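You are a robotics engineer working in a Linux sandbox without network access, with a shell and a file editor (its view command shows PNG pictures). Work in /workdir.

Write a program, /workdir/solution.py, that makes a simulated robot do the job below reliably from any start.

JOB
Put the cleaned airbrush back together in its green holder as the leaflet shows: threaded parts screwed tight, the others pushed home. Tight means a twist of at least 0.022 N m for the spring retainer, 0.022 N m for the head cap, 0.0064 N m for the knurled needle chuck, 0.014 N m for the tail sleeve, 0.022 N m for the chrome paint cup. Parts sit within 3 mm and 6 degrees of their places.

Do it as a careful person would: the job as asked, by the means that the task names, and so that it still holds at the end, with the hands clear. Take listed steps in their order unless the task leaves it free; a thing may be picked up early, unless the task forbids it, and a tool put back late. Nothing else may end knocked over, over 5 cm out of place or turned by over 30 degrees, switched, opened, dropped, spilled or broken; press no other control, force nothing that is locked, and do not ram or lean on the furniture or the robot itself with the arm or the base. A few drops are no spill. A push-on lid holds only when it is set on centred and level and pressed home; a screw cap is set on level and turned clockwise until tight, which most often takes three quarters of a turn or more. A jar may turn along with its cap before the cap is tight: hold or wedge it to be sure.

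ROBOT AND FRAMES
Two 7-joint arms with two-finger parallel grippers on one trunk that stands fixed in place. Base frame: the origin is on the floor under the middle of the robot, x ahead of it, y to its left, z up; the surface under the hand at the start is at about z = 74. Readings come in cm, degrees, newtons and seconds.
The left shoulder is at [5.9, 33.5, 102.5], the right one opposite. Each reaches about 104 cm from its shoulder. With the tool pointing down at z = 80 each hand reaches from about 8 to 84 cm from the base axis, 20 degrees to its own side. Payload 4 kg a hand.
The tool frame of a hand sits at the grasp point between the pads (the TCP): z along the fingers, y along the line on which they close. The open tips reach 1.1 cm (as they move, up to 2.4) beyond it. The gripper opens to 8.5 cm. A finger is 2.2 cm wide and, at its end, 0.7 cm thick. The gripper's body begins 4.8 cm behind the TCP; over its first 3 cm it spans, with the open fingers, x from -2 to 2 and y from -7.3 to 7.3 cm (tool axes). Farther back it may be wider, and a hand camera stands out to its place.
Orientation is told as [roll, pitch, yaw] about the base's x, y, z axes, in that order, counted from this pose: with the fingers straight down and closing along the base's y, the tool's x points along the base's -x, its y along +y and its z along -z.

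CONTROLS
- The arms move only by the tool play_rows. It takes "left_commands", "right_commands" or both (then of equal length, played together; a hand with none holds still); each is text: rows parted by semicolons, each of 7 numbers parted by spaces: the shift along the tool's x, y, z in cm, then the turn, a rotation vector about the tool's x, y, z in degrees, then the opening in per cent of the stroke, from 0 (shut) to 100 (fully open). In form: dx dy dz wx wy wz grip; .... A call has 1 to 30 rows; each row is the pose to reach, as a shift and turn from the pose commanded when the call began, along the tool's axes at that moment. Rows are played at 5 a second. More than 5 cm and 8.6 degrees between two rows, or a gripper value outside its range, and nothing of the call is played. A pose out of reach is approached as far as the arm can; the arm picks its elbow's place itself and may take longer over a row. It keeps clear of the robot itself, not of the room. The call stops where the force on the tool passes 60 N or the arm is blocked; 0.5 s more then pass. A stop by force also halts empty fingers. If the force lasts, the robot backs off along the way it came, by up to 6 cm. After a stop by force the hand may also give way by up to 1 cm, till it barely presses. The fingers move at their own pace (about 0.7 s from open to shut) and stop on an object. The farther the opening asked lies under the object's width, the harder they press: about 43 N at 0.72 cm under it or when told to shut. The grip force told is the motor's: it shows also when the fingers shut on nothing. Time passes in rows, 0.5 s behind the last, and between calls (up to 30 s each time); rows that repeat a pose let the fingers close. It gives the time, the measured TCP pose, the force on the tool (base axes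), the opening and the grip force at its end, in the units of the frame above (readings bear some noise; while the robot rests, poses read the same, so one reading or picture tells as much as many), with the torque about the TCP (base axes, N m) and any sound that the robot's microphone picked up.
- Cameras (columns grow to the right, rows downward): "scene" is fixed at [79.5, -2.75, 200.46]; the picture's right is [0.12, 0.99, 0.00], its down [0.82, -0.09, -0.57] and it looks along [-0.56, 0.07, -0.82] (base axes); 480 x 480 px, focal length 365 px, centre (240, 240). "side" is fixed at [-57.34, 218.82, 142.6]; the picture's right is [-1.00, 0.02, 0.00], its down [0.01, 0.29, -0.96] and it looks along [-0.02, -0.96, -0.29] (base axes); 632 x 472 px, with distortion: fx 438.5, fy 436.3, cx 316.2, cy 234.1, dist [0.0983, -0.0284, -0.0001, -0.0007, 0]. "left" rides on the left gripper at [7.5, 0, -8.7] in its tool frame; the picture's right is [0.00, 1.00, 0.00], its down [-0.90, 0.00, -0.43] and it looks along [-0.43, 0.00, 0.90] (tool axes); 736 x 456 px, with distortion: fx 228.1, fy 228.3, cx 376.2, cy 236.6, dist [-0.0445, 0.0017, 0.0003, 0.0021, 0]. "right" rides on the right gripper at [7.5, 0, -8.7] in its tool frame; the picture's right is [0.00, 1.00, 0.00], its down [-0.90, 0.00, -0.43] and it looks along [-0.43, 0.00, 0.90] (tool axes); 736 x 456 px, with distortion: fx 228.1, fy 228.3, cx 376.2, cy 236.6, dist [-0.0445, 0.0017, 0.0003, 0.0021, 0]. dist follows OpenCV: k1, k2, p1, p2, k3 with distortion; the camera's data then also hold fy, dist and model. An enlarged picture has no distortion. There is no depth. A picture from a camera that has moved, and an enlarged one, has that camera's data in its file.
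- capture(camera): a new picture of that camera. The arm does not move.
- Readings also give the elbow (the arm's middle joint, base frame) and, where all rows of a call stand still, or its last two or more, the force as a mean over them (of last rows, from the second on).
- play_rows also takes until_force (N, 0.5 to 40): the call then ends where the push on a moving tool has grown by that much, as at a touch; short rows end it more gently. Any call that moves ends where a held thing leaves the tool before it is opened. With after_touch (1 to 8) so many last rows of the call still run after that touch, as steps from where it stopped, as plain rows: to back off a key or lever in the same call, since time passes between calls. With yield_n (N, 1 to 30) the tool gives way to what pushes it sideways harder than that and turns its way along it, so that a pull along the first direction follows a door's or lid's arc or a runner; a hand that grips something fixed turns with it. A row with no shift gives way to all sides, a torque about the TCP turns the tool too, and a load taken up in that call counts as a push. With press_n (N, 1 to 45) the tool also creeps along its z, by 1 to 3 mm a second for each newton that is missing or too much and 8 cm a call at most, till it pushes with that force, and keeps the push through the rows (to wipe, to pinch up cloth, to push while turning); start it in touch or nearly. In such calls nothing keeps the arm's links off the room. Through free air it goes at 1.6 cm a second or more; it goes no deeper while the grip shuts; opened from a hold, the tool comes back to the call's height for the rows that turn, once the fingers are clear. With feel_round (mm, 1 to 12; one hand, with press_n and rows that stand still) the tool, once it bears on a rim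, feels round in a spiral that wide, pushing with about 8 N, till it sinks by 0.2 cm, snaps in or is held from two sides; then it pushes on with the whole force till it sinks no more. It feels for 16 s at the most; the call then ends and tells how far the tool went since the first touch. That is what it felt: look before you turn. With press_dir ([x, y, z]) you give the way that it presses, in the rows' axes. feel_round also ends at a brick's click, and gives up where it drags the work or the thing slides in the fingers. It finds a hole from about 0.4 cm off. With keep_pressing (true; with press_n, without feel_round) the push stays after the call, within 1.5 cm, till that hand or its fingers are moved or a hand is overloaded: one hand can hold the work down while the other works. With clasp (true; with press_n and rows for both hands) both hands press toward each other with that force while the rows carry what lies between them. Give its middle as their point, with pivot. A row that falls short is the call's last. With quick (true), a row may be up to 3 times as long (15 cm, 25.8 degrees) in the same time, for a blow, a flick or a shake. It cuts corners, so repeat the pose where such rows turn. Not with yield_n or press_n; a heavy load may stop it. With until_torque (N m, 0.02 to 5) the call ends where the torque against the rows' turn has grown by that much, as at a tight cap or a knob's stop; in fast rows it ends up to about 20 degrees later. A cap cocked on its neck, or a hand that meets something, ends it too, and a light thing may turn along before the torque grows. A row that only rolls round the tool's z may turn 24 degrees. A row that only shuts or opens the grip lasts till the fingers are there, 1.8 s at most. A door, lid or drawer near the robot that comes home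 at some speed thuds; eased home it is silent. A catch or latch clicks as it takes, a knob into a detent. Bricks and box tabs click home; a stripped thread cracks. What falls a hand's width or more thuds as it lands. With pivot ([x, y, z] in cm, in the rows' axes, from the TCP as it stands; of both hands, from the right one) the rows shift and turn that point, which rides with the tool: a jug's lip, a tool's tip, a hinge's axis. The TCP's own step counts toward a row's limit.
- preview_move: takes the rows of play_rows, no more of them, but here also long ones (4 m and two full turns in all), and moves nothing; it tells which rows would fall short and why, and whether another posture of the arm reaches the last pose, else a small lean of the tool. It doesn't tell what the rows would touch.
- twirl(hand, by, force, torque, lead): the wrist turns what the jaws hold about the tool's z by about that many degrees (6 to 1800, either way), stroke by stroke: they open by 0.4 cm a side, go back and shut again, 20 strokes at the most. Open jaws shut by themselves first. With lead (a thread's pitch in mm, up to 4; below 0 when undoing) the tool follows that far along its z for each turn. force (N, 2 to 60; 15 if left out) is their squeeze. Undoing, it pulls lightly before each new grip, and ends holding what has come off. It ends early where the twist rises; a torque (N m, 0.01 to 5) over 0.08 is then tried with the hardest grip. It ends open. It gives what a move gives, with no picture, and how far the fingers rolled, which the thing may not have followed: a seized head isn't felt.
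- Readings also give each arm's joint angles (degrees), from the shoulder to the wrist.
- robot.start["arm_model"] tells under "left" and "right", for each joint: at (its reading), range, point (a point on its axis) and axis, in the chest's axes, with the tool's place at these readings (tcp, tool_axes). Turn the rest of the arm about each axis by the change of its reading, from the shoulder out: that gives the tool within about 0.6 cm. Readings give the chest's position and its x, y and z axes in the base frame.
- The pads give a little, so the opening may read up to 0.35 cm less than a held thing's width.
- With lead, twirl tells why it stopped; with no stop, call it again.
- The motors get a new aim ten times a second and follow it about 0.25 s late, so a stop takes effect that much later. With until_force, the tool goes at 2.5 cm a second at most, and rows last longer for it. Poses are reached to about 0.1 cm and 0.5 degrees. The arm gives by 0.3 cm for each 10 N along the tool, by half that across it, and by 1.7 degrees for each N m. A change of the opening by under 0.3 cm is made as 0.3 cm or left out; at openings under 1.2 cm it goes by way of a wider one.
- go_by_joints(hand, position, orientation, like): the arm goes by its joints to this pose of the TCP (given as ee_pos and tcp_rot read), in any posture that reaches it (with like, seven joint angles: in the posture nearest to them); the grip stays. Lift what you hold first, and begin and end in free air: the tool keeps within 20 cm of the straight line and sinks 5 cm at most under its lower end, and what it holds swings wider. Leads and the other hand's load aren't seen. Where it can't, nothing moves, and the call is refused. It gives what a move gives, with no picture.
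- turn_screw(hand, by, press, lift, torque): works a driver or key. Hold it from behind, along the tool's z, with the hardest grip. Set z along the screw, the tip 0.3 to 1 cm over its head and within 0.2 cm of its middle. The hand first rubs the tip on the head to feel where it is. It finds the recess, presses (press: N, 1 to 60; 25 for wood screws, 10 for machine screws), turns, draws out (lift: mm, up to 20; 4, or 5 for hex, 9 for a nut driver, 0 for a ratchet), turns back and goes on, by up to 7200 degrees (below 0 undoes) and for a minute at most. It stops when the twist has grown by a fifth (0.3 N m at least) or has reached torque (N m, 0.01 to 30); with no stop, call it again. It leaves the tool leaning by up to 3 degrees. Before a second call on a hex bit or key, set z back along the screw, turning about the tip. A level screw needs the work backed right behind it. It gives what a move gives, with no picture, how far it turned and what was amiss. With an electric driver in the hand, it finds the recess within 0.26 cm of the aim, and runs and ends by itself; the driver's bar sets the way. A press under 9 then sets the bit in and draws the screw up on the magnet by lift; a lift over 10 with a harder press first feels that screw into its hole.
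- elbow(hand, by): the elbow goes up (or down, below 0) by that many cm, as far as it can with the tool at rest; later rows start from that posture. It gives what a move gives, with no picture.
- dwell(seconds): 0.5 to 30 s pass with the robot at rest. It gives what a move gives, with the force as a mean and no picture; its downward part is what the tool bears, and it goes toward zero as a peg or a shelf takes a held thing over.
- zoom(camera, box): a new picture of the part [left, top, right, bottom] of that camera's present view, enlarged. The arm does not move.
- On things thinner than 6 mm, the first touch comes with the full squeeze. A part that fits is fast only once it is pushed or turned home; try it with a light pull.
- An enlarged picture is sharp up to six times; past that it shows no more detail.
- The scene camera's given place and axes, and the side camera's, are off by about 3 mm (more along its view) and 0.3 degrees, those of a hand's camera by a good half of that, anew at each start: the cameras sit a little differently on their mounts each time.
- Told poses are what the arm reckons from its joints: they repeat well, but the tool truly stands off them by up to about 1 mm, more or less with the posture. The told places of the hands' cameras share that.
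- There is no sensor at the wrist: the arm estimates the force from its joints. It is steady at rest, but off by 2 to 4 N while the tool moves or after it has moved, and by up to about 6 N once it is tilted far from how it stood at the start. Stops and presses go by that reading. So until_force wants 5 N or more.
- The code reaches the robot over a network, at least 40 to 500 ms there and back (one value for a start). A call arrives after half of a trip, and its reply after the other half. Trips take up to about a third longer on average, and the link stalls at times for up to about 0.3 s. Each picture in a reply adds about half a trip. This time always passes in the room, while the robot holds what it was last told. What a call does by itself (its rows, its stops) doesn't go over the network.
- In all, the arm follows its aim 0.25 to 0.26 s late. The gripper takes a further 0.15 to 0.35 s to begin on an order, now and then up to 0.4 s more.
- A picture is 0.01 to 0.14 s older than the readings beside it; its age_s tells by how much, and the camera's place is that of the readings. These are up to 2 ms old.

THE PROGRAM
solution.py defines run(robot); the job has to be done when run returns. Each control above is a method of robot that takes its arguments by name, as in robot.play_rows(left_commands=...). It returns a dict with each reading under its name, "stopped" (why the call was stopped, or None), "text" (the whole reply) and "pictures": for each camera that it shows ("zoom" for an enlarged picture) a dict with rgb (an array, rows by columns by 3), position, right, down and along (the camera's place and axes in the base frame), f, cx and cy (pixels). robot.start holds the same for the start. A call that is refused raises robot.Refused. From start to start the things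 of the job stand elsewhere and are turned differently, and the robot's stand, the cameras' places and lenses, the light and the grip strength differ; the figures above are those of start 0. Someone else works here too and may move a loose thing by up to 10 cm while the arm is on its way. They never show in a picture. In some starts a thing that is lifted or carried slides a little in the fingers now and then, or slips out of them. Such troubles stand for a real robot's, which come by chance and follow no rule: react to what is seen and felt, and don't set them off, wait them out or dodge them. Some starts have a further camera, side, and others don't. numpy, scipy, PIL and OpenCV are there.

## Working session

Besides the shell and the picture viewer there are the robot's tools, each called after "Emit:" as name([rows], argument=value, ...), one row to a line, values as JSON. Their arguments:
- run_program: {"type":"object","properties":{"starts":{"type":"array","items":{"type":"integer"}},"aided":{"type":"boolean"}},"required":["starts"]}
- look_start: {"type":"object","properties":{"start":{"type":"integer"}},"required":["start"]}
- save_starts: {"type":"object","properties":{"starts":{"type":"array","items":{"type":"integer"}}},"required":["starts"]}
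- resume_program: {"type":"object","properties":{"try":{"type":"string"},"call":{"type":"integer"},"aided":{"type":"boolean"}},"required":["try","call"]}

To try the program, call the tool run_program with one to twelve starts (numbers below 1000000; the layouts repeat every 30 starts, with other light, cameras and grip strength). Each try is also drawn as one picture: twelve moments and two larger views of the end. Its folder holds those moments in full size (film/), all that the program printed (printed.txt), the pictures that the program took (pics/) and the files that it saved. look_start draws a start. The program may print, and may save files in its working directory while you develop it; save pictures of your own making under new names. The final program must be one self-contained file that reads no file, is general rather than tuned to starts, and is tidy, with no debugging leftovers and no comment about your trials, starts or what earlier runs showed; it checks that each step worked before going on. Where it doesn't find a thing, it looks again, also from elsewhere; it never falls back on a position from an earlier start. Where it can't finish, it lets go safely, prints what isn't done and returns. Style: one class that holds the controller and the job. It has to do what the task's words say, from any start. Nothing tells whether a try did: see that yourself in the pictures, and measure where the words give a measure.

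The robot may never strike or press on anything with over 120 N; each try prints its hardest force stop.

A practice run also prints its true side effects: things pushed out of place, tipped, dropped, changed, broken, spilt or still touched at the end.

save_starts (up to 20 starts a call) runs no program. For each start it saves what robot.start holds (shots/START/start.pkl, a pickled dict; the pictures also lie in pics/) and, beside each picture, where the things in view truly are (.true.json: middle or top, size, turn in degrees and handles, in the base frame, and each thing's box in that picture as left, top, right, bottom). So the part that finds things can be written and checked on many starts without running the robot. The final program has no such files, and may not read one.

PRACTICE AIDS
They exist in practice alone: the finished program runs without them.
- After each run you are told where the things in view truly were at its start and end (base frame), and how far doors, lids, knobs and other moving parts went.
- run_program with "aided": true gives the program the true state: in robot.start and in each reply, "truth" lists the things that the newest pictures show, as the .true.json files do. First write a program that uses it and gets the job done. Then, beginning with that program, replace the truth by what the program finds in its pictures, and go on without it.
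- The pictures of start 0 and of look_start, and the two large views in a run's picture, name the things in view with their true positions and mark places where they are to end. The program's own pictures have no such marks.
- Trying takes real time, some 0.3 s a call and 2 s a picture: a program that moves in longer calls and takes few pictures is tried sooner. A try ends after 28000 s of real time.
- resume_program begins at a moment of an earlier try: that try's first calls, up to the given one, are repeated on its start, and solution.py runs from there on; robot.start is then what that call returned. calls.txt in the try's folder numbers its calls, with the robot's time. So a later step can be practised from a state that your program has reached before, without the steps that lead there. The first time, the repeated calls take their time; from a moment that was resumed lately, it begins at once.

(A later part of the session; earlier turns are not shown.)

```bash
cd /workdir; cat src/07_things.py src/10_motion.py
```

```text
# ------------------------------------------------------------------------ things
# A part's origin is the middle of its leading end, and its z runs back from there.

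SECTIONS = {
    "trigger": [(0, 0), (0, 0.2), (0.75, 0.2), (0.75, 0.36), (1.6, 0.36), (1.6, 0.6), (2.0, 0.6), (2.0, 0)],
    "tube": [(0, 0), (0, 0.44), (0.5, 0.44), (0.5, 0.23), (4.4, 0.23), (4.4, 0.15), (3.4, 0.15), (3.4, 0)],
    "spring": [(0, 0.28), (0, 0.41), (1.4, 0.41), (1.4, 0.28), (0, 0.28)],
    "retainer": [(0, 0.28), (0, 0.46), (0.55, 0.46), (0.55, 0.66), (1.1, 0.66), (1.1, 0.44), (1.6, 0.44), (1.6, 0.28), (0, 0.28)],
    "nozzle": [(0, 0), (0, 0.23), (0.55, 0.23), (0.55, 0.37), (0.85, 0.37), (0.85, 0.3), (1.8, 0.085), (1.8, 0)],
    "cap": [(0, 0.48), (0, 0.66), (0.95, 0.66), (1.85, 0.46), (2.3, 0.46), (2.3, 0.35), (1.3, 0.35), (0, 0.48)],
    "needle": [(0, 0), (0, 0.02), (1.2, 0.07), (11.9, 0.07), (11.9, 0)],
    "chuck": [(0, 0.26), (0, 0.44), (0.7, 0.44), (1.2, 0.33), (1.2, 0.11), (0.7, 0.11), (0.7, 0.26), (0, 0.26)],
    "tail": [(0, 0.48), (0, 0.66), (2.0, 0.66), (5.35, 0.41), (5.7, 0.2), (5.7, 0), (3, 0), (3, 0.48), (0, 0.48)],
    "cup": [(0, 0.36), (0, 0.54), (0.7, 0.54), (1.88, 1.31), (3.4, 1.31), (3.4, 1.21), (1.88, 1.21), (0.7, 0.36), (0, 0.36)],
    "lid": [(0, 0), (0, 1.15), (0.55, 1.15), (0.55, 1.4), (0.8, 1.4), (0.95, 0.6), (1.8, 0.6), (1.8, 0)],
}
PARTS = {name: [turned(section)] for name, section in SECTIONS.items()}

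# On the board: where a part stands (from the board's middle and top), and its stand's radii and height.
STANDS = {
    "trigger": ((-9.5, -11.5, 1.2), 0.5, 0.25, 1.8),
    "tube": ((-2.5, -11.5, 0), 0.88, 0.48, 1.2),
    "spring": ((4.5, -11.5, 1.4), 0.46, 0.2, 1.4),
    "retainer": ((-9.5, -18.5, 1.15), 0.7, 0.5, 1.72),
    "chuck": ((-2.5, -18.5, 1.6), 0.44, 0.2, 1.6),
    "tail": ((4.5, -18.5, 0), 0, 0, 0),
    "needle": ((-2.5, -25.4, 0), 0.5, 0.11, 4.5),
    "nozzle": ((-6.0, 11.5, 1.45), 0.41, 0.25, 2.0),
    "cap": ((2.0, 11.5, 1.2), 0.65, 0.3, 1.2),
}

# On the barrel, in the leaflet's order: where a part ends up, the way it stands out, and how far it goes in.
SEATS = {
    "trigger": (0.25 * Z, Z, 0.65),
    "tube": (-0.4 * Y, -Y, 2.6),
    "spring": (-2.35 * Y, -Y, 2.45),
    "retainer": (-2.45 * Y, -Y, 2.35),
    "nozzle": (4.05 * Y, Y, 0.55),
    "cap": (4.0 * Y, Y, 1.85),
    "needle": (5.6 * Y, -Y, 10.4),
    "chuck": (-4.15 * Y, -Y, 2.15),
    "tail": (-3.55 * Y, -Y, 2.75),
    "cup": (2.15 * Y + 0.8 * Z, Z, 0.5),
    "lid": (2.15 * Y + 3.65 * Z, Z, 0.55),
}

# The twist that the threaded parts get (N m): well over what counts as tight.
TWISTS = {"retainer": 0.04, "cap": 0.04, "chuck": 0.014, "tail": 0.028, "cup": 0.04}

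# How near to its leading end the finger tips come on a part held from behind, and how far
# from that end the pads reach on a part held by its front.
GRIPS = {
    "trigger": (1.1, 1.0), "tube": (3.2, 2.5), "spring": (0.8, 0.6), "retainer": (0.65, 0.5),
    "nozzle": (0.45, 0.35), "cap": (0.48, 0.4), "needle": (10.9, 5.0), "chuck": (0.25, 0.3),
    "tail": (0.7, 0.65), "cup": (1.9, 0.65), "lid": (0.95, 1.4),
}
FIRST_NEEDLE_GRIP = 5.6

# How far from upright a loose part may come to rest.
RESTING_TILTS = dict.fromkeys(SECTIONS, (0, 90, 180)) | dict(
    trigger=(76, 180), tube=(0, 93), nozzle=(0, 76, 104), needle=(90,), tail=(0, 92), cup=(69, 94, 180), lid=(0, 18, 40, 65, 90, 128, 155, 180))


def length_of(name):
    return max(height for height, _ in SECTIONS[name])


def girth(name, low, high):
    """A part's greatest width between two heights."""
    solid = PARTS[name][0]["solid"][max(0, int(low * 100)):int(high * 100)]
    return (np.flatnonzero(solid.any(axis=0)).max() + 1) / 50


def ring(outer, inner, height, at=(0, 0, 0)):
    return turned([(0, inner), (0, outer), (height, outer), (height, inner), (0, inner)], at)


def stand_of(name):
    """A part's stand, in the part's axes."""
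    place, outer, inner, height = STANDS[name]
    return [ring(outer, inner, height, (0, 0, -place[2]))] if height else []


# The barrel's origin is where its stem meets its axis; y points to its front and z up.
BARREL = [
    turned([(-3.0, 0.54), (-3.0, 0.65), (3.0, 0.65), (4.0, 0.58), (4.0, 0.45), (4.6, 0.45), (4.6, 0.32), (4.0, 0.25), (4.0, 0),
            (-1, 0), (-1, 0.54), (-3.0, 0.54)], along=Y),
    turned([(0.4, 0), (0.4, 0.5), (2.4, 0.5), (2.6, 0.42), (3.4, 0.42), (3.4, 0)], along=-Z),
    turned([(0.4, 0), (0.4, 0.42), (0.9, 0.42), (0.9, 0.25), (0.4, 0.25)]),
    turned([(0.4, 0), (0.4, 0.42), (0.8, 0.42), (0.8, 0.33), (1.3, 0.33), (1.3, 0.2), (0.4, 0.2)], at=(0, 2.15, 0)),
]

# The holder's origin is under its socket, on what it stands on; its axes are those of the barrel in it.
HOLDER = [
    block((0, 0, 0.8), (7.6, 11.0, 1.6)),
    turned([(1.6, 0.725), (1.6, 1.0), (5.5, 1.0), (5.5, 0.725), (1.6, 0.725)]),
    *(block((0, y, 3.9), (0.9, 0.55, 4.6)) for y in (-1.8, 2.8)),
    *(block((0, y, 6.35), (2.0, 0.6, 0.3)) for y in (-1.8, 2.8)),
    *(block((x, y, 6.9), (0.3, 0.6, 0.8)) for y in (-1.8, 2.8) for x in (-0.85, 0.85)),
]
BARREL_HEIGHT = 7.15

MODELS = dict(PARTS, barrel=BARREL, holder=HOLDER)

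# The least agreement of a model with the pictures that counts as seeing the thing.
CLEAR = dict.fromkeys(PARTS, 0.42) | dict(barrel=0.36, holder=0.42)

# The board's origin is the middle of its top; x points away from the robot and y along it.
MAT_MIDDLE, MAT_SIZE = np.array([-1.93, -3.35, 0]), np.array([21.8, 52.7, 0.002])
BOARD_SIZE = np.array([28.0, 72.0])
LABEL_MIDDLE, LABEL_SIZE = np.array([-12.7, 29.8]), np.array([2.2, 10.6])
FIXTURES = [ring(1.0, 0.58, 0.3, (-6, 19, 0)), ring(1.5, 1.22, 1.06, (2, 19, 0)),
            *(piece for name in STANDS for piece in placed(stand_of(name), np.array(STANDS[name][0])))]

# Places on the board: where the barrel goes into the holder, and where level hands reach both its ends.
LOADING_PLACE, WORK_PLACE = (7.0, 0.0), (-11.5, 16.0)
PARKING = [(5, 27), (0, 31), (9, 32), (10, 24), (6, -31), (11, -25)]
LEAFLET_FOOT, LEAFLET_LEAN = 15.5, 0.6


def pad_faces(width):
    """The sides of the finger pads that face the hand's camera, in the tool's axes."""
    return [block((1.1, side * (width / 2 + 0.415), tip_reach(width) - 2.045), (0.002, 0.51, 3.41)) for side in (-1, 1)]


def fingers(width):
    """The fingers, as far as they hide other things, in the tool's axes."""
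    tip = tip_reach(width)
    return [block((0, side * (width / 2 + y), tip - z), size, drawn=False) for side in (-1, 1)
            for y, z, size in ((0.34, 2.45, (2.3, 0.8, 4.9)), (1.0, 4.0, (2.0, 1.0, 6.0)), (2.0, 6.0, (3.2, 2.5, 4.0)))]




# The hand behind its fingers: the knuckles, the body with the camera, and the wrist.
HAND_BODY = [block((0, 0, -6.4), (4.0, 14.0, 3.2)), block((2.05, 0, -10.0), (14.9, 7.5, 5.0)), block((0, 0, -20), (8.0, 8.0, 16.0))]
BODY_CORNERS = np.concatenate([piece["at"] + lattice(np.diag(piece["half"]), (1, 1, 1)) for piece in HAND_BODY])

class AirbrushJob:
    """The two arms, their cameras and the steps of the job."""

    def __init__(self, robot):
        self.robot = robot
        self.now = robot.start
        self.aim = {h: self.pose(h) for h in HANDS}
        self.opening = {h: min(STROKE, self.width(h)) for h in HANDS}
        self.mount = {h: np.zeros(6) for h in HANDS}
        self.lens = {h: robot.start["pictures"][h] for h in HANDS}
        self.arm = {h: self.arm_sizes(h) for h in HANDS}
        self.sounds = []
        self.board = None
        self.table_edge = None
        self.loose = {}
        self.holding = {h: None for h in HANDS}
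        self.steadying = None
        self.barrel = None
        self.short = {}
        self.done = []

    # ------------------------------------------------------------------ readings

    def call(self, control, **arguments):
        reply = getattr(self.robot, control)(**arguments)
        if "left_ee_pos" in reply:
            self.now = reply
        self.sounds += [line for line in reply["text"].splitlines() if line.startswith("heard")]
        return reply

    def pose(self, hand):
        rotation = Rotation.from_euler("xyz", self.now[hand + "_tcp_rot"], degrees=True)
        return np.array(self.now[hand + "_ee_pos"], float), rotation.as_matrix() @ TOOL_DOWN

    def width(self, hand):
        return self.now[hand + "_width"]

    def force(self, hand):
        return np.array(self.now.get(hand + "_mean force", self.now[hand + "_wrist_force"]), float)

    def held(self, hand):
        return self.holding[hand] and self.holding[hand][0]

    def held_pose(self, hand):
        return joined(self.pose(hand), self.holding[hand][1])

    # ------------------------------------------------------------------ postures

    def arm_sizes(self, hand):
        model = self.robot.start["arm_model"][hand]
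        points = np.array(model["point"]) + self.robot.start["chest position"]
        tcp = np.array(model["tcp"]) + self.robot.start["chest position"]
        lengths = np.linalg.norm([points[3] - points[1], points[5] - points[3], tcp - points[5]], axis=1)
        tool = self.link_axes(hand, model["at"])[-1].T @ np.array(model["tool_axes"]).T
        return dict(shoulder=points[1], lengths=lengths, range=np.array(model["range"]), tool=np.round(tool))

    @staticmethod
    def link_axes(hand, joints):
        """The axes of the upper arm, the forearm and the hand."""
        q = np.array(joints, float) * [-SIDE[hand], 1, SIDE[hand], 1, SIDE[hand], 1, SIDE[hand]]
        upper = Rotation.from_euler("ZYZ", q[:3], degrees=True).as_matrix()
        fore = upper @ turn(Y, q[3])
        return upper, fore, fore @ Rotation.from_euler("ZYZ", q[4:], degrees=True).as_matrix()

    def arm_points(self, hand, joints):
        """Elbow, wrist and TCP, and the tool's axes."""
        arm, links = self.arm[hand], self.link_axes(hand, joints)
        steps = [axes[:, 2] * length for axes, length in zip(links, arm["lengths"])]
        return arm["shoulder"] + np.cumsum(steps, axis=0), links[-1] @ arm["tool"]

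    def postures(self, hand, place, axes):
        """Joint angles that reach a pose with the elbow high and the wrist bent back, each with a cost.

        With the wrist bent back, a level hand has its camera on top in the middle of the last joint's range.
        """
        arm, side = self.arm[hand], SIDE[hand]
        upper, fore, tool = arm["lengths"]
        line = place - axes[:, 2] * tool - arm["shoulder"]
        span = np.linalg.norm(line)
        cosine = (span ** 2 - upper ** 2 - fore ** 2) / (2 * upper * fore)
        if abs(cosine) > 0.97:
            return []
        along = (span ** 2 + upper ** 2 - fore ** 2) / (2 * span)
        high = frame(line, Z)[:, 0] * np.sqrt(upper ** 2 - along ** 2)
        found = []
        for swivel in range(-60, 61, 5):
            elbow = unit(line) * along + turn(line, swivel) @ high
            if (arm["shoulder"] + elbow)[2] < 100 or side * (arm["shoulder"] + elbow)[1] > ELBOW_ROOM:
                continue
            first = frame(elbow, line - elbow)
            second = first @ turn(Y, np.degrees(np.arccos(cosine)))
            wrist = self.zyz(second.T @ axes @ arm["tool"].T) * [1, -1, 1] + [180, 0, 180]
            q = np.r_[self.zyz(first), np.degrees(np.arccos(cosine)), wrist]
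            q = (q * [-side, 1, side, 1, side, 1, side] + 180) % 360 - 180
            margin = np.minimum(q - arm["range"][:, 0], arm["range"][:, 1] - q)
            if margin.min() > 1 and q[4] > 0:
                cost = (swivel / 40) ** 2 + np.sum(np.maximum(0, 1 - margin / 35) ** 2) * 4 + max(0, 1 + q[5] / 25) * 2
                found.append((cost, q))
        return found

    @staticmethod
    def zyz(m):
        return np.degrees([np.arctan2(m[1, 2], m[0, 2]), np.arccos(np.clip(m[2, 2], -1, 1)), np.arctan2(m[2, 1], -m[2, 0])])

    def joints(self, hand):
        return np.array(self.now[hand + "_joint angles"], float)

    def best_posture(self, hand, place, axes, roll=0):
        """The cheapest posture, with room to roll the tool that far either way."""
        options = [(cost + np.abs(q - self.joints(hand)).max() / 300, tuple(q))
                   for cost, q in self.postures(hand, place, axes) if abs(q[6]) + roll < 172]
        return min(options) if options else (np.inf, None)

    # -------------------------------------------------------------------- moving

    def play(self, hand, poses, opening=None, **options):
        """Plays poses given in the base frame. Tells whether a touch or twist ended them."""
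        if opening is not None:
            self.opening[hand] = float(np.clip(opening, 0, STROKE))
        for first in range(0, len(poses), 30):
            (place, axes), batch = self.aim[hand], poses[first:first + 30]
            rows = [[*(axes.T @ (p - place)), *Rotation.from_matrix(axes.T @ r).as_rotvec(degrees=True),
                     self.opening[hand] / STROKE * 100] for p, r in batch]
            text = ";".join(" ".join(f"{value:.4f}" for value in row) for row in rows)
            reply = self.call("play_rows", **{hand + "_commands": text}, **options)
            short = f"{hand} hand out of reach" in reply["text"]
            if short or reply["stopped"] or "press_n" in options:
                self.aim[hand] = self.pose(hand)
            else:
                self.aim[hand] = batch[-1]
            if short:
                raise Trouble(f"the {hand} hand can't reach its aim")
            if reply["stopped"]:
                if "as was asked" not in reply["stopped"]:
                    raise Trouble(reply["stopped"])
                return True
        return False

    def move(self, hand, place=None, axes=None, opening=None, step=3.0, swing=8.0, rest=0, **options):
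        """A straight move with at most step and swing a row, then rows at rest."""
        start, start_axes = self.aim[hand]
        place = start if place is None else np.array(place, float)
        axes = start_axes if axes is None else axes
        rotation = Rotation.from_matrix(start_axes.T @ axes).as_rotvec(degrees=True)
        count = int(np.ceil(max(np.linalg.norm(place - start) / step, np.linalg.norm(rotation) / swing, 1e-6)))
        shares = list(np.arange(1, count + 1) / count) + [1.0] * rest
        poses = [(start + (place - start) * s, start_axes @ Rotation.from_rotvec(rotation * s, degrees=True).as_matrix())
                 for s in shares]
        return self.play(hand, poses, opening, **options)

    def settle(self, hand, place, axes=None, within=0.03, step=1.0):
        """Goes to a pose in free air and trims the aim till the readings agree with it."""
        place = np.array(place, float)
        axes = self.aim[hand][1] if axes is None else axes
        self.move(hand, place, axes, step=step, rest=2)
        for _ in range(7):
            at, at_axes = self.pose(hand)
            slant = Rotation.from_matrix(axes @ at_axes.T)
            if np.linalg.norm(place - at) <= within and np.degrees(slant.magnitude()) < 0.35:
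                break
            aim, aim_axes = self.aim[hand]
            self.move(hand, aim + 0.7 * (place - at), Rotation.from_rotvec(slant.as_rotvec() * 0.7).as_matrix() @ aim_axes, rest=2)

    def hop(self, hand, posture, pose=None):
        """One move by the joints into a posture."""
        points, axes = self.arm_points(hand, posture)
        place, axes = pose or (points[2], axes)
        with warnings.catch_warnings():
            warnings.simplefilter("ignore")
            angles = Rotation.from_matrix(axes @ TOOL_DOWN).as_euler("xyz", degrees=True)
        try:
            reply = self.call("go_by_joints", hand=hand, position=place.tolist(), orientation=angles.tolist(),
                              like=[float(q) for q in posture])
        except self.robot.Refused as refusal:
            raise Trouble(str(refusal))
        self.aim[hand] = self.pose(hand) if reply["stopped"] else (place, axes)
        if reply["stopped"]:
            raise Trouble(reply["stopped"])

    def travel(self, hand, place, axes, roll=0, splits=2):
        """Goes through free air by the joints, by way of the middle where the tool would sag or stray."""
        place = np.array(place, float)
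        posture = self.best_posture(hand, place, axes, roll)[1]
        if posture is None:
            raise Trouble(f"no posture of the {hand} arm reaches {np.round(place)}")
        (start, start_axes), here = self.pose(hand), self.joints(hand)
        shares = np.linspace(0, 1, 9)[:, None]
        path = np.array([self.arm_points(hand, q)[0][2] for q in here + (posture - here) * shares])
        stray = np.linalg.norm(path - start - (place - start) * shares, axis=1).max()
        if splits and (stray > 12 or path[:, 2].min() < min(start[2], place[2]) - 2.5):
            halfway = self.arm_points(hand, (here + posture) / 2)[1]
            self.travel(hand, (start + place) / 2, halfway, splits=splits - 1)
            self.travel(hand, place, axes, roll, splits - 1)
        else:
            self.hop(hand, posture, (place, axes))

    def bend_wrists_back(self):
        """Parts the hands, straightens each wrist high above the table and bends it the other way."""
        places = {hand: np.array([36.0, 26.0 * SIDE[hand], 104.0]) for hand in HANDS}
        backs = {hand: np.array(self.best_posture(hand, places[hand], TOOL_DOWN)[1]) for hand in HANDS}
        ahead = {}
        for hand in sorted(HANDS, key=lambda hand: -SIDE[hand] * self.pose(hand)[0][1]):
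            if self.joints(hand)[5] > 0:
                ahead[hand] = backs[hand] * [1, 1, 1, 1, 1, -1, 1] - [0, 0, 0, 0, 180, 0, 180]
                ahead[hand][6] = np.clip((ahead[hand][6] + 180) % 360 - 180, -165, 165)
                self.hop(hand, ahead[hand])
        for hand in HANDS:
            if hand in ahead:
                self.hop(hand, np.r_[ahead[hand][:5], 25, ahead[hand][6]])
                self.hop(hand, np.r_[backs[hand][:5], -25, backs[hand][6]])
            self.hop(hand, backs[hand], (places[hand], TOOL_DOWN))

    def clear_height(self, hand):
        return CLEAR_HEIGHT + 5 * (self.held(hand) == "needle")

    def rise(self, hand):
        place = self.aim[hand][0]
        if place[2] < self.clear_height(hand) - 0.5:
            self.move(hand, np.r_[place[:2], self.clear_height(hand)], step=2.0)

    def reach(self, hand, place, axes, roll=0):
        """Goes up, over everything, and down to a pose."""
        self.rise(hand)
        above = np.r_[place[:2], max(place[2], self.clear_height(hand))]
        self.travel(hand, above, axes, roll)
        if above[2] > place[2]:
            self.move(hand, place, axes, step=2.0)

    def shift(self, hand, by, **options):
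        return self.move(hand, self.aim[hand][0] + by, **options)

    def set_opening(self, hand, opening):
        self.move(hand, opening=opening)

    # ------------------------------------------------------------------- cameras

    def mounted(self, hand, place, axes, mount=None):
        """A hand camera's told place and axes, corrected for how it sits on its mount."""
        mount = self.mount[hand] if mount is None else mount
        return place + axes @ mount[:3], axes @ Rotation.from_rotvec(mount[3:], degrees=True).as_matrix()

    def as_view(self, hand, picture):
        told = np.array(picture["position"], float), frame(picture["along"], picture["right"])
        place, axes = self.mounted(hand, *told)
        hiding = [piece for h in HANDS for piece in placed(fingers(self.width(h)), *self.pose(h))]
        return dict(rgb=picture["rgb"], place=place, axes=axes, told=told, dist=picture.get("dist"),
                    hand=hand, hiding=hiding, tools={h: self.pose(h) for h in HANDS}, edges={},
                    focal=np.array([picture["f"], picture.get("fy", picture["f"])]),
                    centre=np.array([picture["cx"], picture["cy"]]))

    @staticmethod
    def project(view, points):
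        local = (np.asarray(points, float) - view["place"]) @ view["axes"]
        flat = local[..., :2] / np.maximum(local[..., 2:], 1e-3)
        if view["dist"] is not None:
            k1, k2, p1, p2, k3 = view["dist"]
            x, y = flat[..., 0], flat[..., 1]
            r2 = x * x + y * y
            radial = 1 + r2 * (k1 + r2 * (k2 + r2 * k3))
            flat = np.stack([x * radial + 2 * p1 * x * y + p2 * (r2 + 2 * x * x),
                             y * radial + p1 * (r2 + 2 * y * y) + 2 * p2 * x * y], axis=-1)
        return flat * view["focal"] + view["centre"]

    def look(self, hand, point=None, times=6.0):
        """A picture of a hand's camera: the whole, or enlarged around a point."""
        if point is None:
            return self.as_view(hand, self.call("capture", camera=hand)["pictures"][hand])
        place, axes = self.pose(hand)
        lens = dict(self.lens[hand], position=place + axes @ CAMERA_AT,
                    right=axes @ CAMERA_AXES[:, 0], along=axes @ CAMERA_AXES[:, 2])
        size = np.array(lens["rgb"].shape[1::-1])
        half = size / times / 2
        middle = np.clip(self.project(self.as_view(hand, lens), point), half, size - half)
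        box = [int(round(value)) for value in (*(middle - half), *(middle + half))]
        return self.as_view(hand, self.call("zoom", camera=hand, box=box)["pictures"]["zoom"])
```

```bash
cd /workdir; cat src/20_vision.py src/30_survey.py
```

```text
    @staticmethod
    def edge_map(view, blur):
        """How clear an edge is at each pixel, and which way it runs (as a doubled angle)."""
        if blur not in view["edges"]:
            picture = cv2.GaussianBlur(np.sqrt(view["rgb"].astype(np.float32) + 30) * 22, (0, 0), blur)
            gx, gy = (cv2.Sobel(picture, cv2.CV_32F, *order, scale=1 / 8) for order in ((1, 0), (0, 1)))
            xx, xy, yy = (gx * gx).sum(axis=2), (gx * gy).sum(axis=2), (gy * gy).sum(axis=2)
            energy = xx + yy
            floor = 6 * np.quantile(energy[::4, ::4], 0.3) + 0.5 / blur ** 2
            scale = 0.5 * energy + cv2.GaussianBlur(energy, (0, 0), 1.5 * blur) * 0.8 + floor
            edges = np.dstack([(xx - yy) / scale, 2 * xy / scale])
            for line in view.get("known lines", []):
                along = line[-1] - line[0]
                angle = 2 * np.arctan2(along[0], -along[1])
                strip = cv2.polylines(np.zeros(scale.shape, np.uint8), [np.round(line).astype(np.int32)], False, 1,
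                                      int(4 * blur + view["focal"][0] / 100))
                edges[(strip > 0) & (edges @ [np.cos(angle), np.sin(angle)] > 0.9 * np.linalg.norm(edges, axis=2))] = 0
            view["edges"][blur] = edges
        return view["edges"][blur]

    def drawing(self, view, model, pixels):
        """The model's edges that a view should show: points, and their doubled angles in the picture.

        The view may name things that hide the model, and the part of it that counts.
        """
        middle = np.mean([piece["at"] for piece in model if piece["drawn"]], axis=0)
        spacing = pixels * np.linalg.norm(middle - view["place"]) / view["focal"][0]
        points, ways = visible_edges(model + view["hiding"], view["place"], spacing)
        spots = self.project(view, points)
        runs = self.project(view, points + 0.01 * ways) - spots
        lengths = np.linalg.norm(runs, axis=1)
        within = np.all((spots > 0) & (spots < view["rgb"].shape[1::-1]), axis=1) & (lengths > 1e-6)
        if "near" in view:
            within &= np.linalg.norm(points - view["near"][0], axis=1) < view["near"][1]
        angles = 2 * np.arctan2(runs[within, 0], -runs[within, 1])
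        spots, lengths = spots[within], lengths[within] * spacing / 0.01
        crowding = np.exp(-spatial.distance.cdist(spots, spots, "sqeuclidean") / pixels ** 2) @ lengths
        weights = lengths / np.maximum(crowding, 1.77 * pixels)
        return points[within], np.c_[np.cos(angles), np.sin(angles)] * weights[:, None] / max(weights.sum(), 1e-6)

    def agreement(self, view, spots, angles, blur):
        """How well the picture's edges agree with drawn ones: near 1 at best, about 0 by chance."""
        if not len(angles):
            return np.zeros(spots.shape[:-2])
        flat = spots.reshape(-1, len(angles), 2).astype(np.float32)
        found = np.concatenate([cv2.remap(self.edge_map(view, blur), flat[k:k + 20000], None, cv2.INTER_LINEAR)
                                for k in range(0, len(flat), 20000)])
        return (found.reshape(len(flat), -1) @ angles.ravel().astype(np.float32)).reshape(spots.shape[:-2])

    def sweep(self, views, model, at, shifts, blur):
        """The model's agreement with the views at each of these small shifts from where it stands."""
        total = np.zeros(len(shifts))
        for view in views:
            points, angles = self.drawing(view, model, 3 * blur)
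            moves = (self.project(view, at + shifts) - self.project(view, at)) / blur
            low = np.floor(moves.min(axis=0))
            grid = np.stack(np.meshgrid(*(np.arange(a, b + 2) for a, b in zip(low, moves.max(axis=0)))), axis=-1)
            spots = self.project(view, points).astype(np.float32) + (grid[:, :, None] * blur).astype(np.float32)
            total += ndimage.map_coordinates(self.agreement(view, spots, angles, blur), (moves - low).T[::-1], order=1)
        return total / len(views)

    def fit(self, views, model, at, axes, shifts, turns=(), guesses=None):
        """Finds a model near a pose. Gives its place, its axes and how well it agrees with the views.

        shifts are the ways in which it may stand off, each as long as it may be off; turns are
        rotation vectors about its middle, likewise. Guessed poses take the place of the turns' steps.
        """
        shifts, turns = np.reshape(shifts, (-1, 3)), np.reshape(turns, (-1, 3))
        outside = skin([piece for piece in model if piece["drawn"]], 0.1)
        middle = (outside.min(axis=0) + outside.max(axis=0)) / 2
        model, size = placed(model, -middle), np.linalg.norm(outside - middle, axis=1).max()
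        pixel = min(np.linalg.norm(at - view["place"]) / view["focal"][0] for view in views)
        spans = np.r_[np.linalg.norm(shifts, axis=1), np.radians(np.linalg.norm(turns, axis=1)) * size] / pixel
        for blur in (2.0, 3.0, 4.5, 7.0, 10.0):
            counts = np.ceil(spans / blur / np.r_[[1.2] * len(shifts), [3.0] * len(turns)])
            steps = 2 * counts + 1
            if np.prod(steps[:len(shifts)]) < 60000 and (blur * pixel > 0.14 if guesses else np.prod(steps[len(shifts):]) < 60):
                break
        offsets, options = lattice(shifts, counts[:len(shifts)]), []
        poses = [(place + turned_axes @ middle, turned_axes) for place, turned_axes in guesses or []]
        for place, tried in poses or [(at + axes @ middle, spun(step) @ axes) for step in lattice(turns, counts[len(shifts):])]:
            scores = self.sweep(views, placed(model, place, tried), place, offsets, blur)
            options.append((place + offsets[scores.argmax()], tried, scores.max()))
        moves = np.r_[np.c_[shifts, 0 * shifts], np.c_[0 * turns, turns]] / spans[:, None]
        options = sorted(options, key=lambda option: -option[2])[:3]
        at, axes, _ = max((self.polish(views, model, *option[:2], moves, blur) for option in options), key=lambda option: option[2])
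        if blur > 5:
            at, axes, _ = self.polish(views, model, at, axes, moves, 3.0)
        at, axes, score = self.polish(views, model, at, axes, moves, 2.0)
        at, axes, _ = self.polish(views, model, at, axes, moves, 1.2)
        return at - axes @ middle, axes, score

    def polish(self, views, model, at, axes, moves, blur):
        """Climbs to the best agreement; moves are shifts and turns of about a pixel."""
        drawings = [self.drawing(view, placed(model, at, axes), 2 * blur) for view in views]

        def mismatch(amounts):
            move = amounts @ moves
            return -np.mean([self.agreement(view, self.project(view, at + move[:3] + (points - at) @ spun(move[3:]).T), angles, blur)
                             for view, (points, angles) in zip(views, drawings)])

        simplex = np.r_[np.zeros((1, len(moves))), np.eye(len(moves)) * blur]
        best = optimize.minimize(mismatch, simplex[0], method="Nelder-Mead",
                                 options=dict(initial_simplex=simplex, xatol=0.1, fatol=1e-4))
        move = best.x @ moves
        return at + move[:3], spun(move[3:]) @ axes, -best.fun

    def calibrate(self, hand):
        """Learns how a hand's camera sits on its mount from where it shows the finger pads, if it shows them clearly."""
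        self.mount[hand] = np.zeros(6)
        self.move(hand, opening=2.2, rest=2)
        place, axes = self.pose(hand)
        view = self.look(hand, place + axes @ [1.1, 0, 0.3])
        x, y, z = axes.T
        at, seen, score = self.fit([dict(view, hiding=[])], pad_faces(self.width(hand)), place, axes,
                                   [0.7 * x, 0.6 * y, 0.3 * unit(place - view["place"])], [0.3 * x, 0.3 * z])
        camera, camera_axes = view["told"]
        back = axes @ seen.T
        slant = Rotation.from_matrix(camera_axes.T @ back @ camera_axes).as_rotvec(degrees=True)
        if score < 0.6 or np.linalg.norm(slant) > 0.8:
            return False
        self.mount[hand] = np.r_[camera_axes.T @ (place + back @ (camera - at) - camera), slant]
        return True

    # ----------------------------------------------------------- finding things

    def on_board(self, u, v, height=0.0):
        origin, axes = self.board
        return origin + np.stack(np.broadcast_arrays(u, v, height), axis=-1) @ axes.T

    def board_place(self, point):
        origin, axes = self.board
        return (point - origin) @ axes

    def ground(self, points):
        """The height of what lies under these points: the board or the table."""
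        over = np.all(np.abs(self.board_place(points)[..., :2]) < BOARD_SIZE / 2, axis=-1)
        return np.where(over, BOARD_TOP, TABLE_TOP)

    def flattened(self, view, points):
        """The colours that a view shows at a grid of points; black where it shows none."""
        return cv2.remap(view["rgb"], self.project(view, points).astype(np.float32), None, cv2.INTER_LINEAR).astype(np.float32)

    def find_mat(self, views):
        """The board's rough pose, from the blue mat on it."""
        xs, ys = np.meshgrid(np.arange(15, 85, 0.25), np.arange(-65, 65, 0.25))
        points = np.stack([xs, ys, np.full_like(xs, BOARD_TOP)], axis=-1)
        plans = [self.flattened(view, points) for view in views]
        blue = np.any([plan[..., 2] - plan[..., 0] > 0.05 * plan.sum(axis=-1) + 6 for plan in plans], axis=0)
        patches, count = ndimage.label(ndimage.binary_opening(blue, iterations=3))
        if not count:
            return None
        mat = points[patches == np.bincount(patches.ravel())[1:].argmax() + 1]
        middle, size, angle = cv2.minAreaRect(mat[:, :2].astype(np.float32))
        if np.abs(sorted(size) - MAT_SIZE[:2]).max() > 2.5:
            return None
        axes = turn(Z, (angle + 90 * (size[0] > size[1]) + 90) % 180 - 90)
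        return np.r_[middle, BOARD_TOP] - axes @ MAT_MIDDLE, axes

    def find_board(self):
        for ahead in (36, 48, 28):
            for hand in HANDS:
                self.travel(hand, [ahead, 24 * SIDE[hand], 104], TOOL_DOWN)
            self.board = self.find_mat([self.look(hand) for hand in HANDS])
            if self.board:
                break
        else:
            raise Trouble("the board is not to be seen")
        self.loose = {name: (self.on_board(*STANDS[name][0]), UPRIGHT) for name in STANDS}

    def calibrate_cameras(self):
        for hand in HANDS:
            for u, v in ((-9, 15), (-12, 19), (-7, 22)):
                self.travel(hand, self.on_board(u, v * SIDE[hand], 21), TOOL_DOWN)
                if self.calibrate(hand):
                    break
            else:
                raise Trouble(f"the {hand} camera doesn't show its fingers clearly")

    def step_aside(self, hand, aside=40):
        place = self.on_board(0, aside * SIDE[hand], 31)
        if np.linalg.norm(self.aim[hand][0] - place) > 1:
            self.release_barrel(hand)
            self.reach(hand, place, TOOL_DOWN)

    def overview(self, aside):
        """A picture of each half of the board, from which the board's own pose is renewed."""
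        for hand in sorted(HANDS, key=lambda hand: SIDE[hand] * self.board_place(self.aim[hand][0])[1]):
            self.step_aside(hand, aside)
        views = [self.look(hand, self.on_board(-5, (aside - 2) * SIDE[hand]), 2.0) for hand in HANDS]
        model = FIXTURES + [block(MAT_MIDDLE, MAT_SIZE)]
        at, axes, score = self.fit([dict(view, hiding=[]) for view in views], model, *self.board, [2 * X, 2 * Y], [2 * Z])
        if score > 0.25:
            for name in self.loose:
                if self.on_stand(name):
                    self.loose[name] = at + axes @ STANDS[name][0], UPRIGHT
            self.board = at, axes
        if self.table_edge is None:
            edge = np.r_[self.on_board(-20, 0)[:2], TABLE_TOP]
            self.table_edge = self.fit(views, [block((0, 0, 0), (0.002, 70, 0.002))], edge, UPRIGHT, [3.5 * X])[0][0]
        return views

    def on_stand(self, name):
        return name in STANDS and np.linalg.norm(self.board_place(self.loose[name][0]) - STANDS[name][0]) < 0.45

    def seat(self, name, short=0.0):
        """A part's pose on the barrel, that far short of its seat, in the barrel's axes."""
        at, out, _ = SEATS[name]
        return at + out * short, frame(out, X)

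    def airbrush(self, without=None):
        """The barrel with the parts that are on it."""
        return BARREL + [piece for name, short in self.short.items() if name != without
                         for piece in placed(PARTS[name], *self.seat(name, short))]

    def model(self, name):
        if name == "holder" and self.barrel:
            return HOLDER + placed(self.airbrush(), BARREL_HEIGHT * Z)
        return MODELS[name]

    def scenery(self, without=None):
        """The pieces of everything whose place is known, as things that hide others."""
        pieces = placed(FIXTURES, *self.board, False)
        for name, pose in self.loose.items():
            if name != without:
                pieces += placed(self.model(name), *pose, False)
        return pieces

    def among(self, views, point, pieces):
        """The views, with those of the pieces that stand near a point hiding what is behind them."""
        near = [dict(piece, drawn=False) for piece in pieces if np.linalg.norm(piece["at"] - point) < 11]
        return [dict(view, hiding=view["hiding"] + near) for view in views]

    def without_borders(self, views):
        """The views, with the straight borders of the mat, the board and the table left out of account."""
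        lines = [np.array([[self.table_edge, y, TABLE_TOP] for y in (-60, 60)])]
        for middle, size in ((MAT_MIDDLE[:2], MAT_SIZE[:2]), (0, BOARD_SIZE)):
            corners = self.on_board(*(middle + size / 2 * [(1, 1), (1, -1), (-1, -1), (-1, 1), (1, 1)]).T)
            lines += [corners[k:k + 2] for k in range(4)]
        marked = []
        for view in views:
            seen = [dotted(*line, 0.5)[0] for line in lines]
            seen = [self.project(view, points[(points - view["place"]) @ view["axes"][:, 2] > 5]) for points in seen]
            marked.append({**view, "edges": {}, "known lines": [line for line in seen if len(line) > 1]})
        return marked

    def oddness(self, view, places, known):
        """How far the colour at each place of the board's plane is from that of the bare mat, wood or table."""
        points = self.on_board(places[..., 0], places[..., 1])
        plan = np.log(cv2.GaussianBlur(self.flattened(view, points), (0, 0), 0.7) + 20)
        covered = np.zeros(view["rgb"].shape, np.uint8)
        for piece in known:
            cv2.fillPoly(covered, [cv2.convexHull(np.round(self.project(view, skin([piece], 0.15))).astype(np.int32))], (1, 1, 1))
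        covered[[0, -1]] = covered[:, [0, -1]] = 1
        free = self.flattened(dict(view, rgb=1 - cv2.dilate(covered, np.ones((7, 7), np.uint8))), points)[..., 0] > 0
        mat = np.all(np.abs(places - MAT_MIDDLE[:2]) < MAT_SIZE[:2] / 2, axis=-1)
        board = np.all(np.abs(places) < BOARD_SIZE / 2, axis=-1)
        free &= ~np.all(np.abs(places - LABEL_MIDDLE) < LABEL_SIZE / 2, axis=-1)
        free &= points[..., 0] > self.table_edge + 0.9
        odd = np.full(free.shape, np.inf)
        for region in (region for region in (mat, board & ~mat, ~board) if np.any(region & free)):
            plain = np.median(plan[region & free], axis=0)
            bare = (region & free & (np.linalg.norm(plan - plain, axis=-1) < 0.45))[..., None].astype(np.float32)
            shade = cv2.GaussianBlur((plan - plain) * bare, (0, 0), 15) / (cv2.GaussianBlur(bare, (0, 0), 15)[..., None] + 0.02)
            near = ndimage.binary_dilation(region, iterations=3)
            odd[near] = np.minimum(odd, np.linalg.norm(plan - plain - shade, axis=-1))[near]
        return np.clip(odd - 0.2, 0, 0.4) / 0.4 * free

    def odd_spots(self, view, hand, size, known):
        """Places on a hand's half where something of about this size stands out, with how plainly it does."""
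        places = np.stack(np.meshgrid(np.arange(-21, 15.5, 0.2), np.arange(-5, 39, 0.2) * SIDE[hand], indexing="ij"), axis=-1)
        strength = cv2.GaussianBlur(self.oddness(view, places, known), (0, 0), max(1.5, size * 1.4))
        peaks = (strength == ndimage.maximum_filter(strength, int(6 * size) + 3)) & (strength > 0.1)
        return [(strength[k], self.on_board(*places[k]), hand, view["place"]) for k in map(tuple, np.argwhere(peaks))]

    def resting_poses(self, name, spot, eye):
        """The ways in which a thing may lie so that it shows at this spot, in groups that look alike."""
        if name == "holder":
            groups = [[turn(Z, yaw + half) for yaw in range(0, 180, 6)] for half in (0, 180)]
        elif name == "barrel":
            groups = [[turn(Z, yaw) @ turn(Y, side) for yaw in range(0, 360, 8)] for side in (90, -90)]
        else:
            groups = [[turn(Z, yaw) @ turn(Y, tilt) for yaw in np.arange(0, 360, 16 / (np.sin(np.radians(tilt)) + 0.01))]
                      for tilt in RESTING_TILTS[name]]
        outside = skin(MODELS[name])

        def resting(axes):
            points = outside @ axes.T
            middle = (points.min(axis=0) + points.max(axis=0)) / 2 if name != "holder" else 1.6 * Z
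            height = self.ground(spot) + middle[2] - points[:, 2].min()
            return spot + (eye - spot) * (height - spot[2]) / (eye - spot)[2] - middle, axes

        return [[resting(axes) for axes in group] for group in groups]

    def recognise(self, names, spot, hand, eye):
        """Enlarges a spot in both hands' cameras. Gives the likeliest of these things there, its pose and its score."""
        big = names[0] in ("holder", "barrel", "needle")
        views = [self.look(h, spot + Z, 4 if big else 6) for h in (hand, OTHER[hand])]
        near, far = self.without_borders(self.among(views, spot, self.scenery()))
        reach = 3.5 if big else 2.2
        turns = [8 * Z] if big else [10 * X, 10 * Y, 10 * Z]
        options = []
        for name in names:
            for guesses in self.resting_poses(name, spot, eye):
                at, axes, score = self.fit([near], self.model(name), *guesses[0], [reach * X, reach * Y], turns, guesses)
                check = self.fit([far], self.model(name), at, axes, [0.5 * X, Y])[2]
                options.append((name, (at, axes), (score + check) / 2))
        return max(options, key=lambda option: option[2])

    def find(self, *names):
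        """Looks all over the board for things whose place isn't known, from elsewhere too if need be."""
        for name in names:
            self.loose.pop(name, None)
        kinds = (["holder"], 11), (["barrel"], 3), (["needle"], 1), (["cup", "lid", "tail", "tube"], 2.5), (list(PARTS), 1.2)
        for aside in (17, 25, 12):
            views = self.overview(aside)
            for kind, size in kinds:
                tried = []
                while wanted := [name for name in kind if name in names and name not in self.loose]:
                    spots = [spot for hand, view in zip(HANDS, views) for spot in self.odd_spots(view, hand, size, self.scenery())
                             if all(np.linalg.norm(spot[1] - other) > 1.5 for other in tried)]
                    if not spots or len(tried) > 4:
                        break
                    _, spot, hand, eye = max(spots, key=lambda spot: spot[0])
                    tried.append(spot)
                    name, pose, score = self.recognise(wanted, spot, hand, eye)
                    if score > CLEAR[name]:
                        self.loose[name] = pose
            if all(name in self.loose for name in names):
                return
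        raise Trouble("not to be found: " + ", ".join(name for name in names if name not in self.loose))
```

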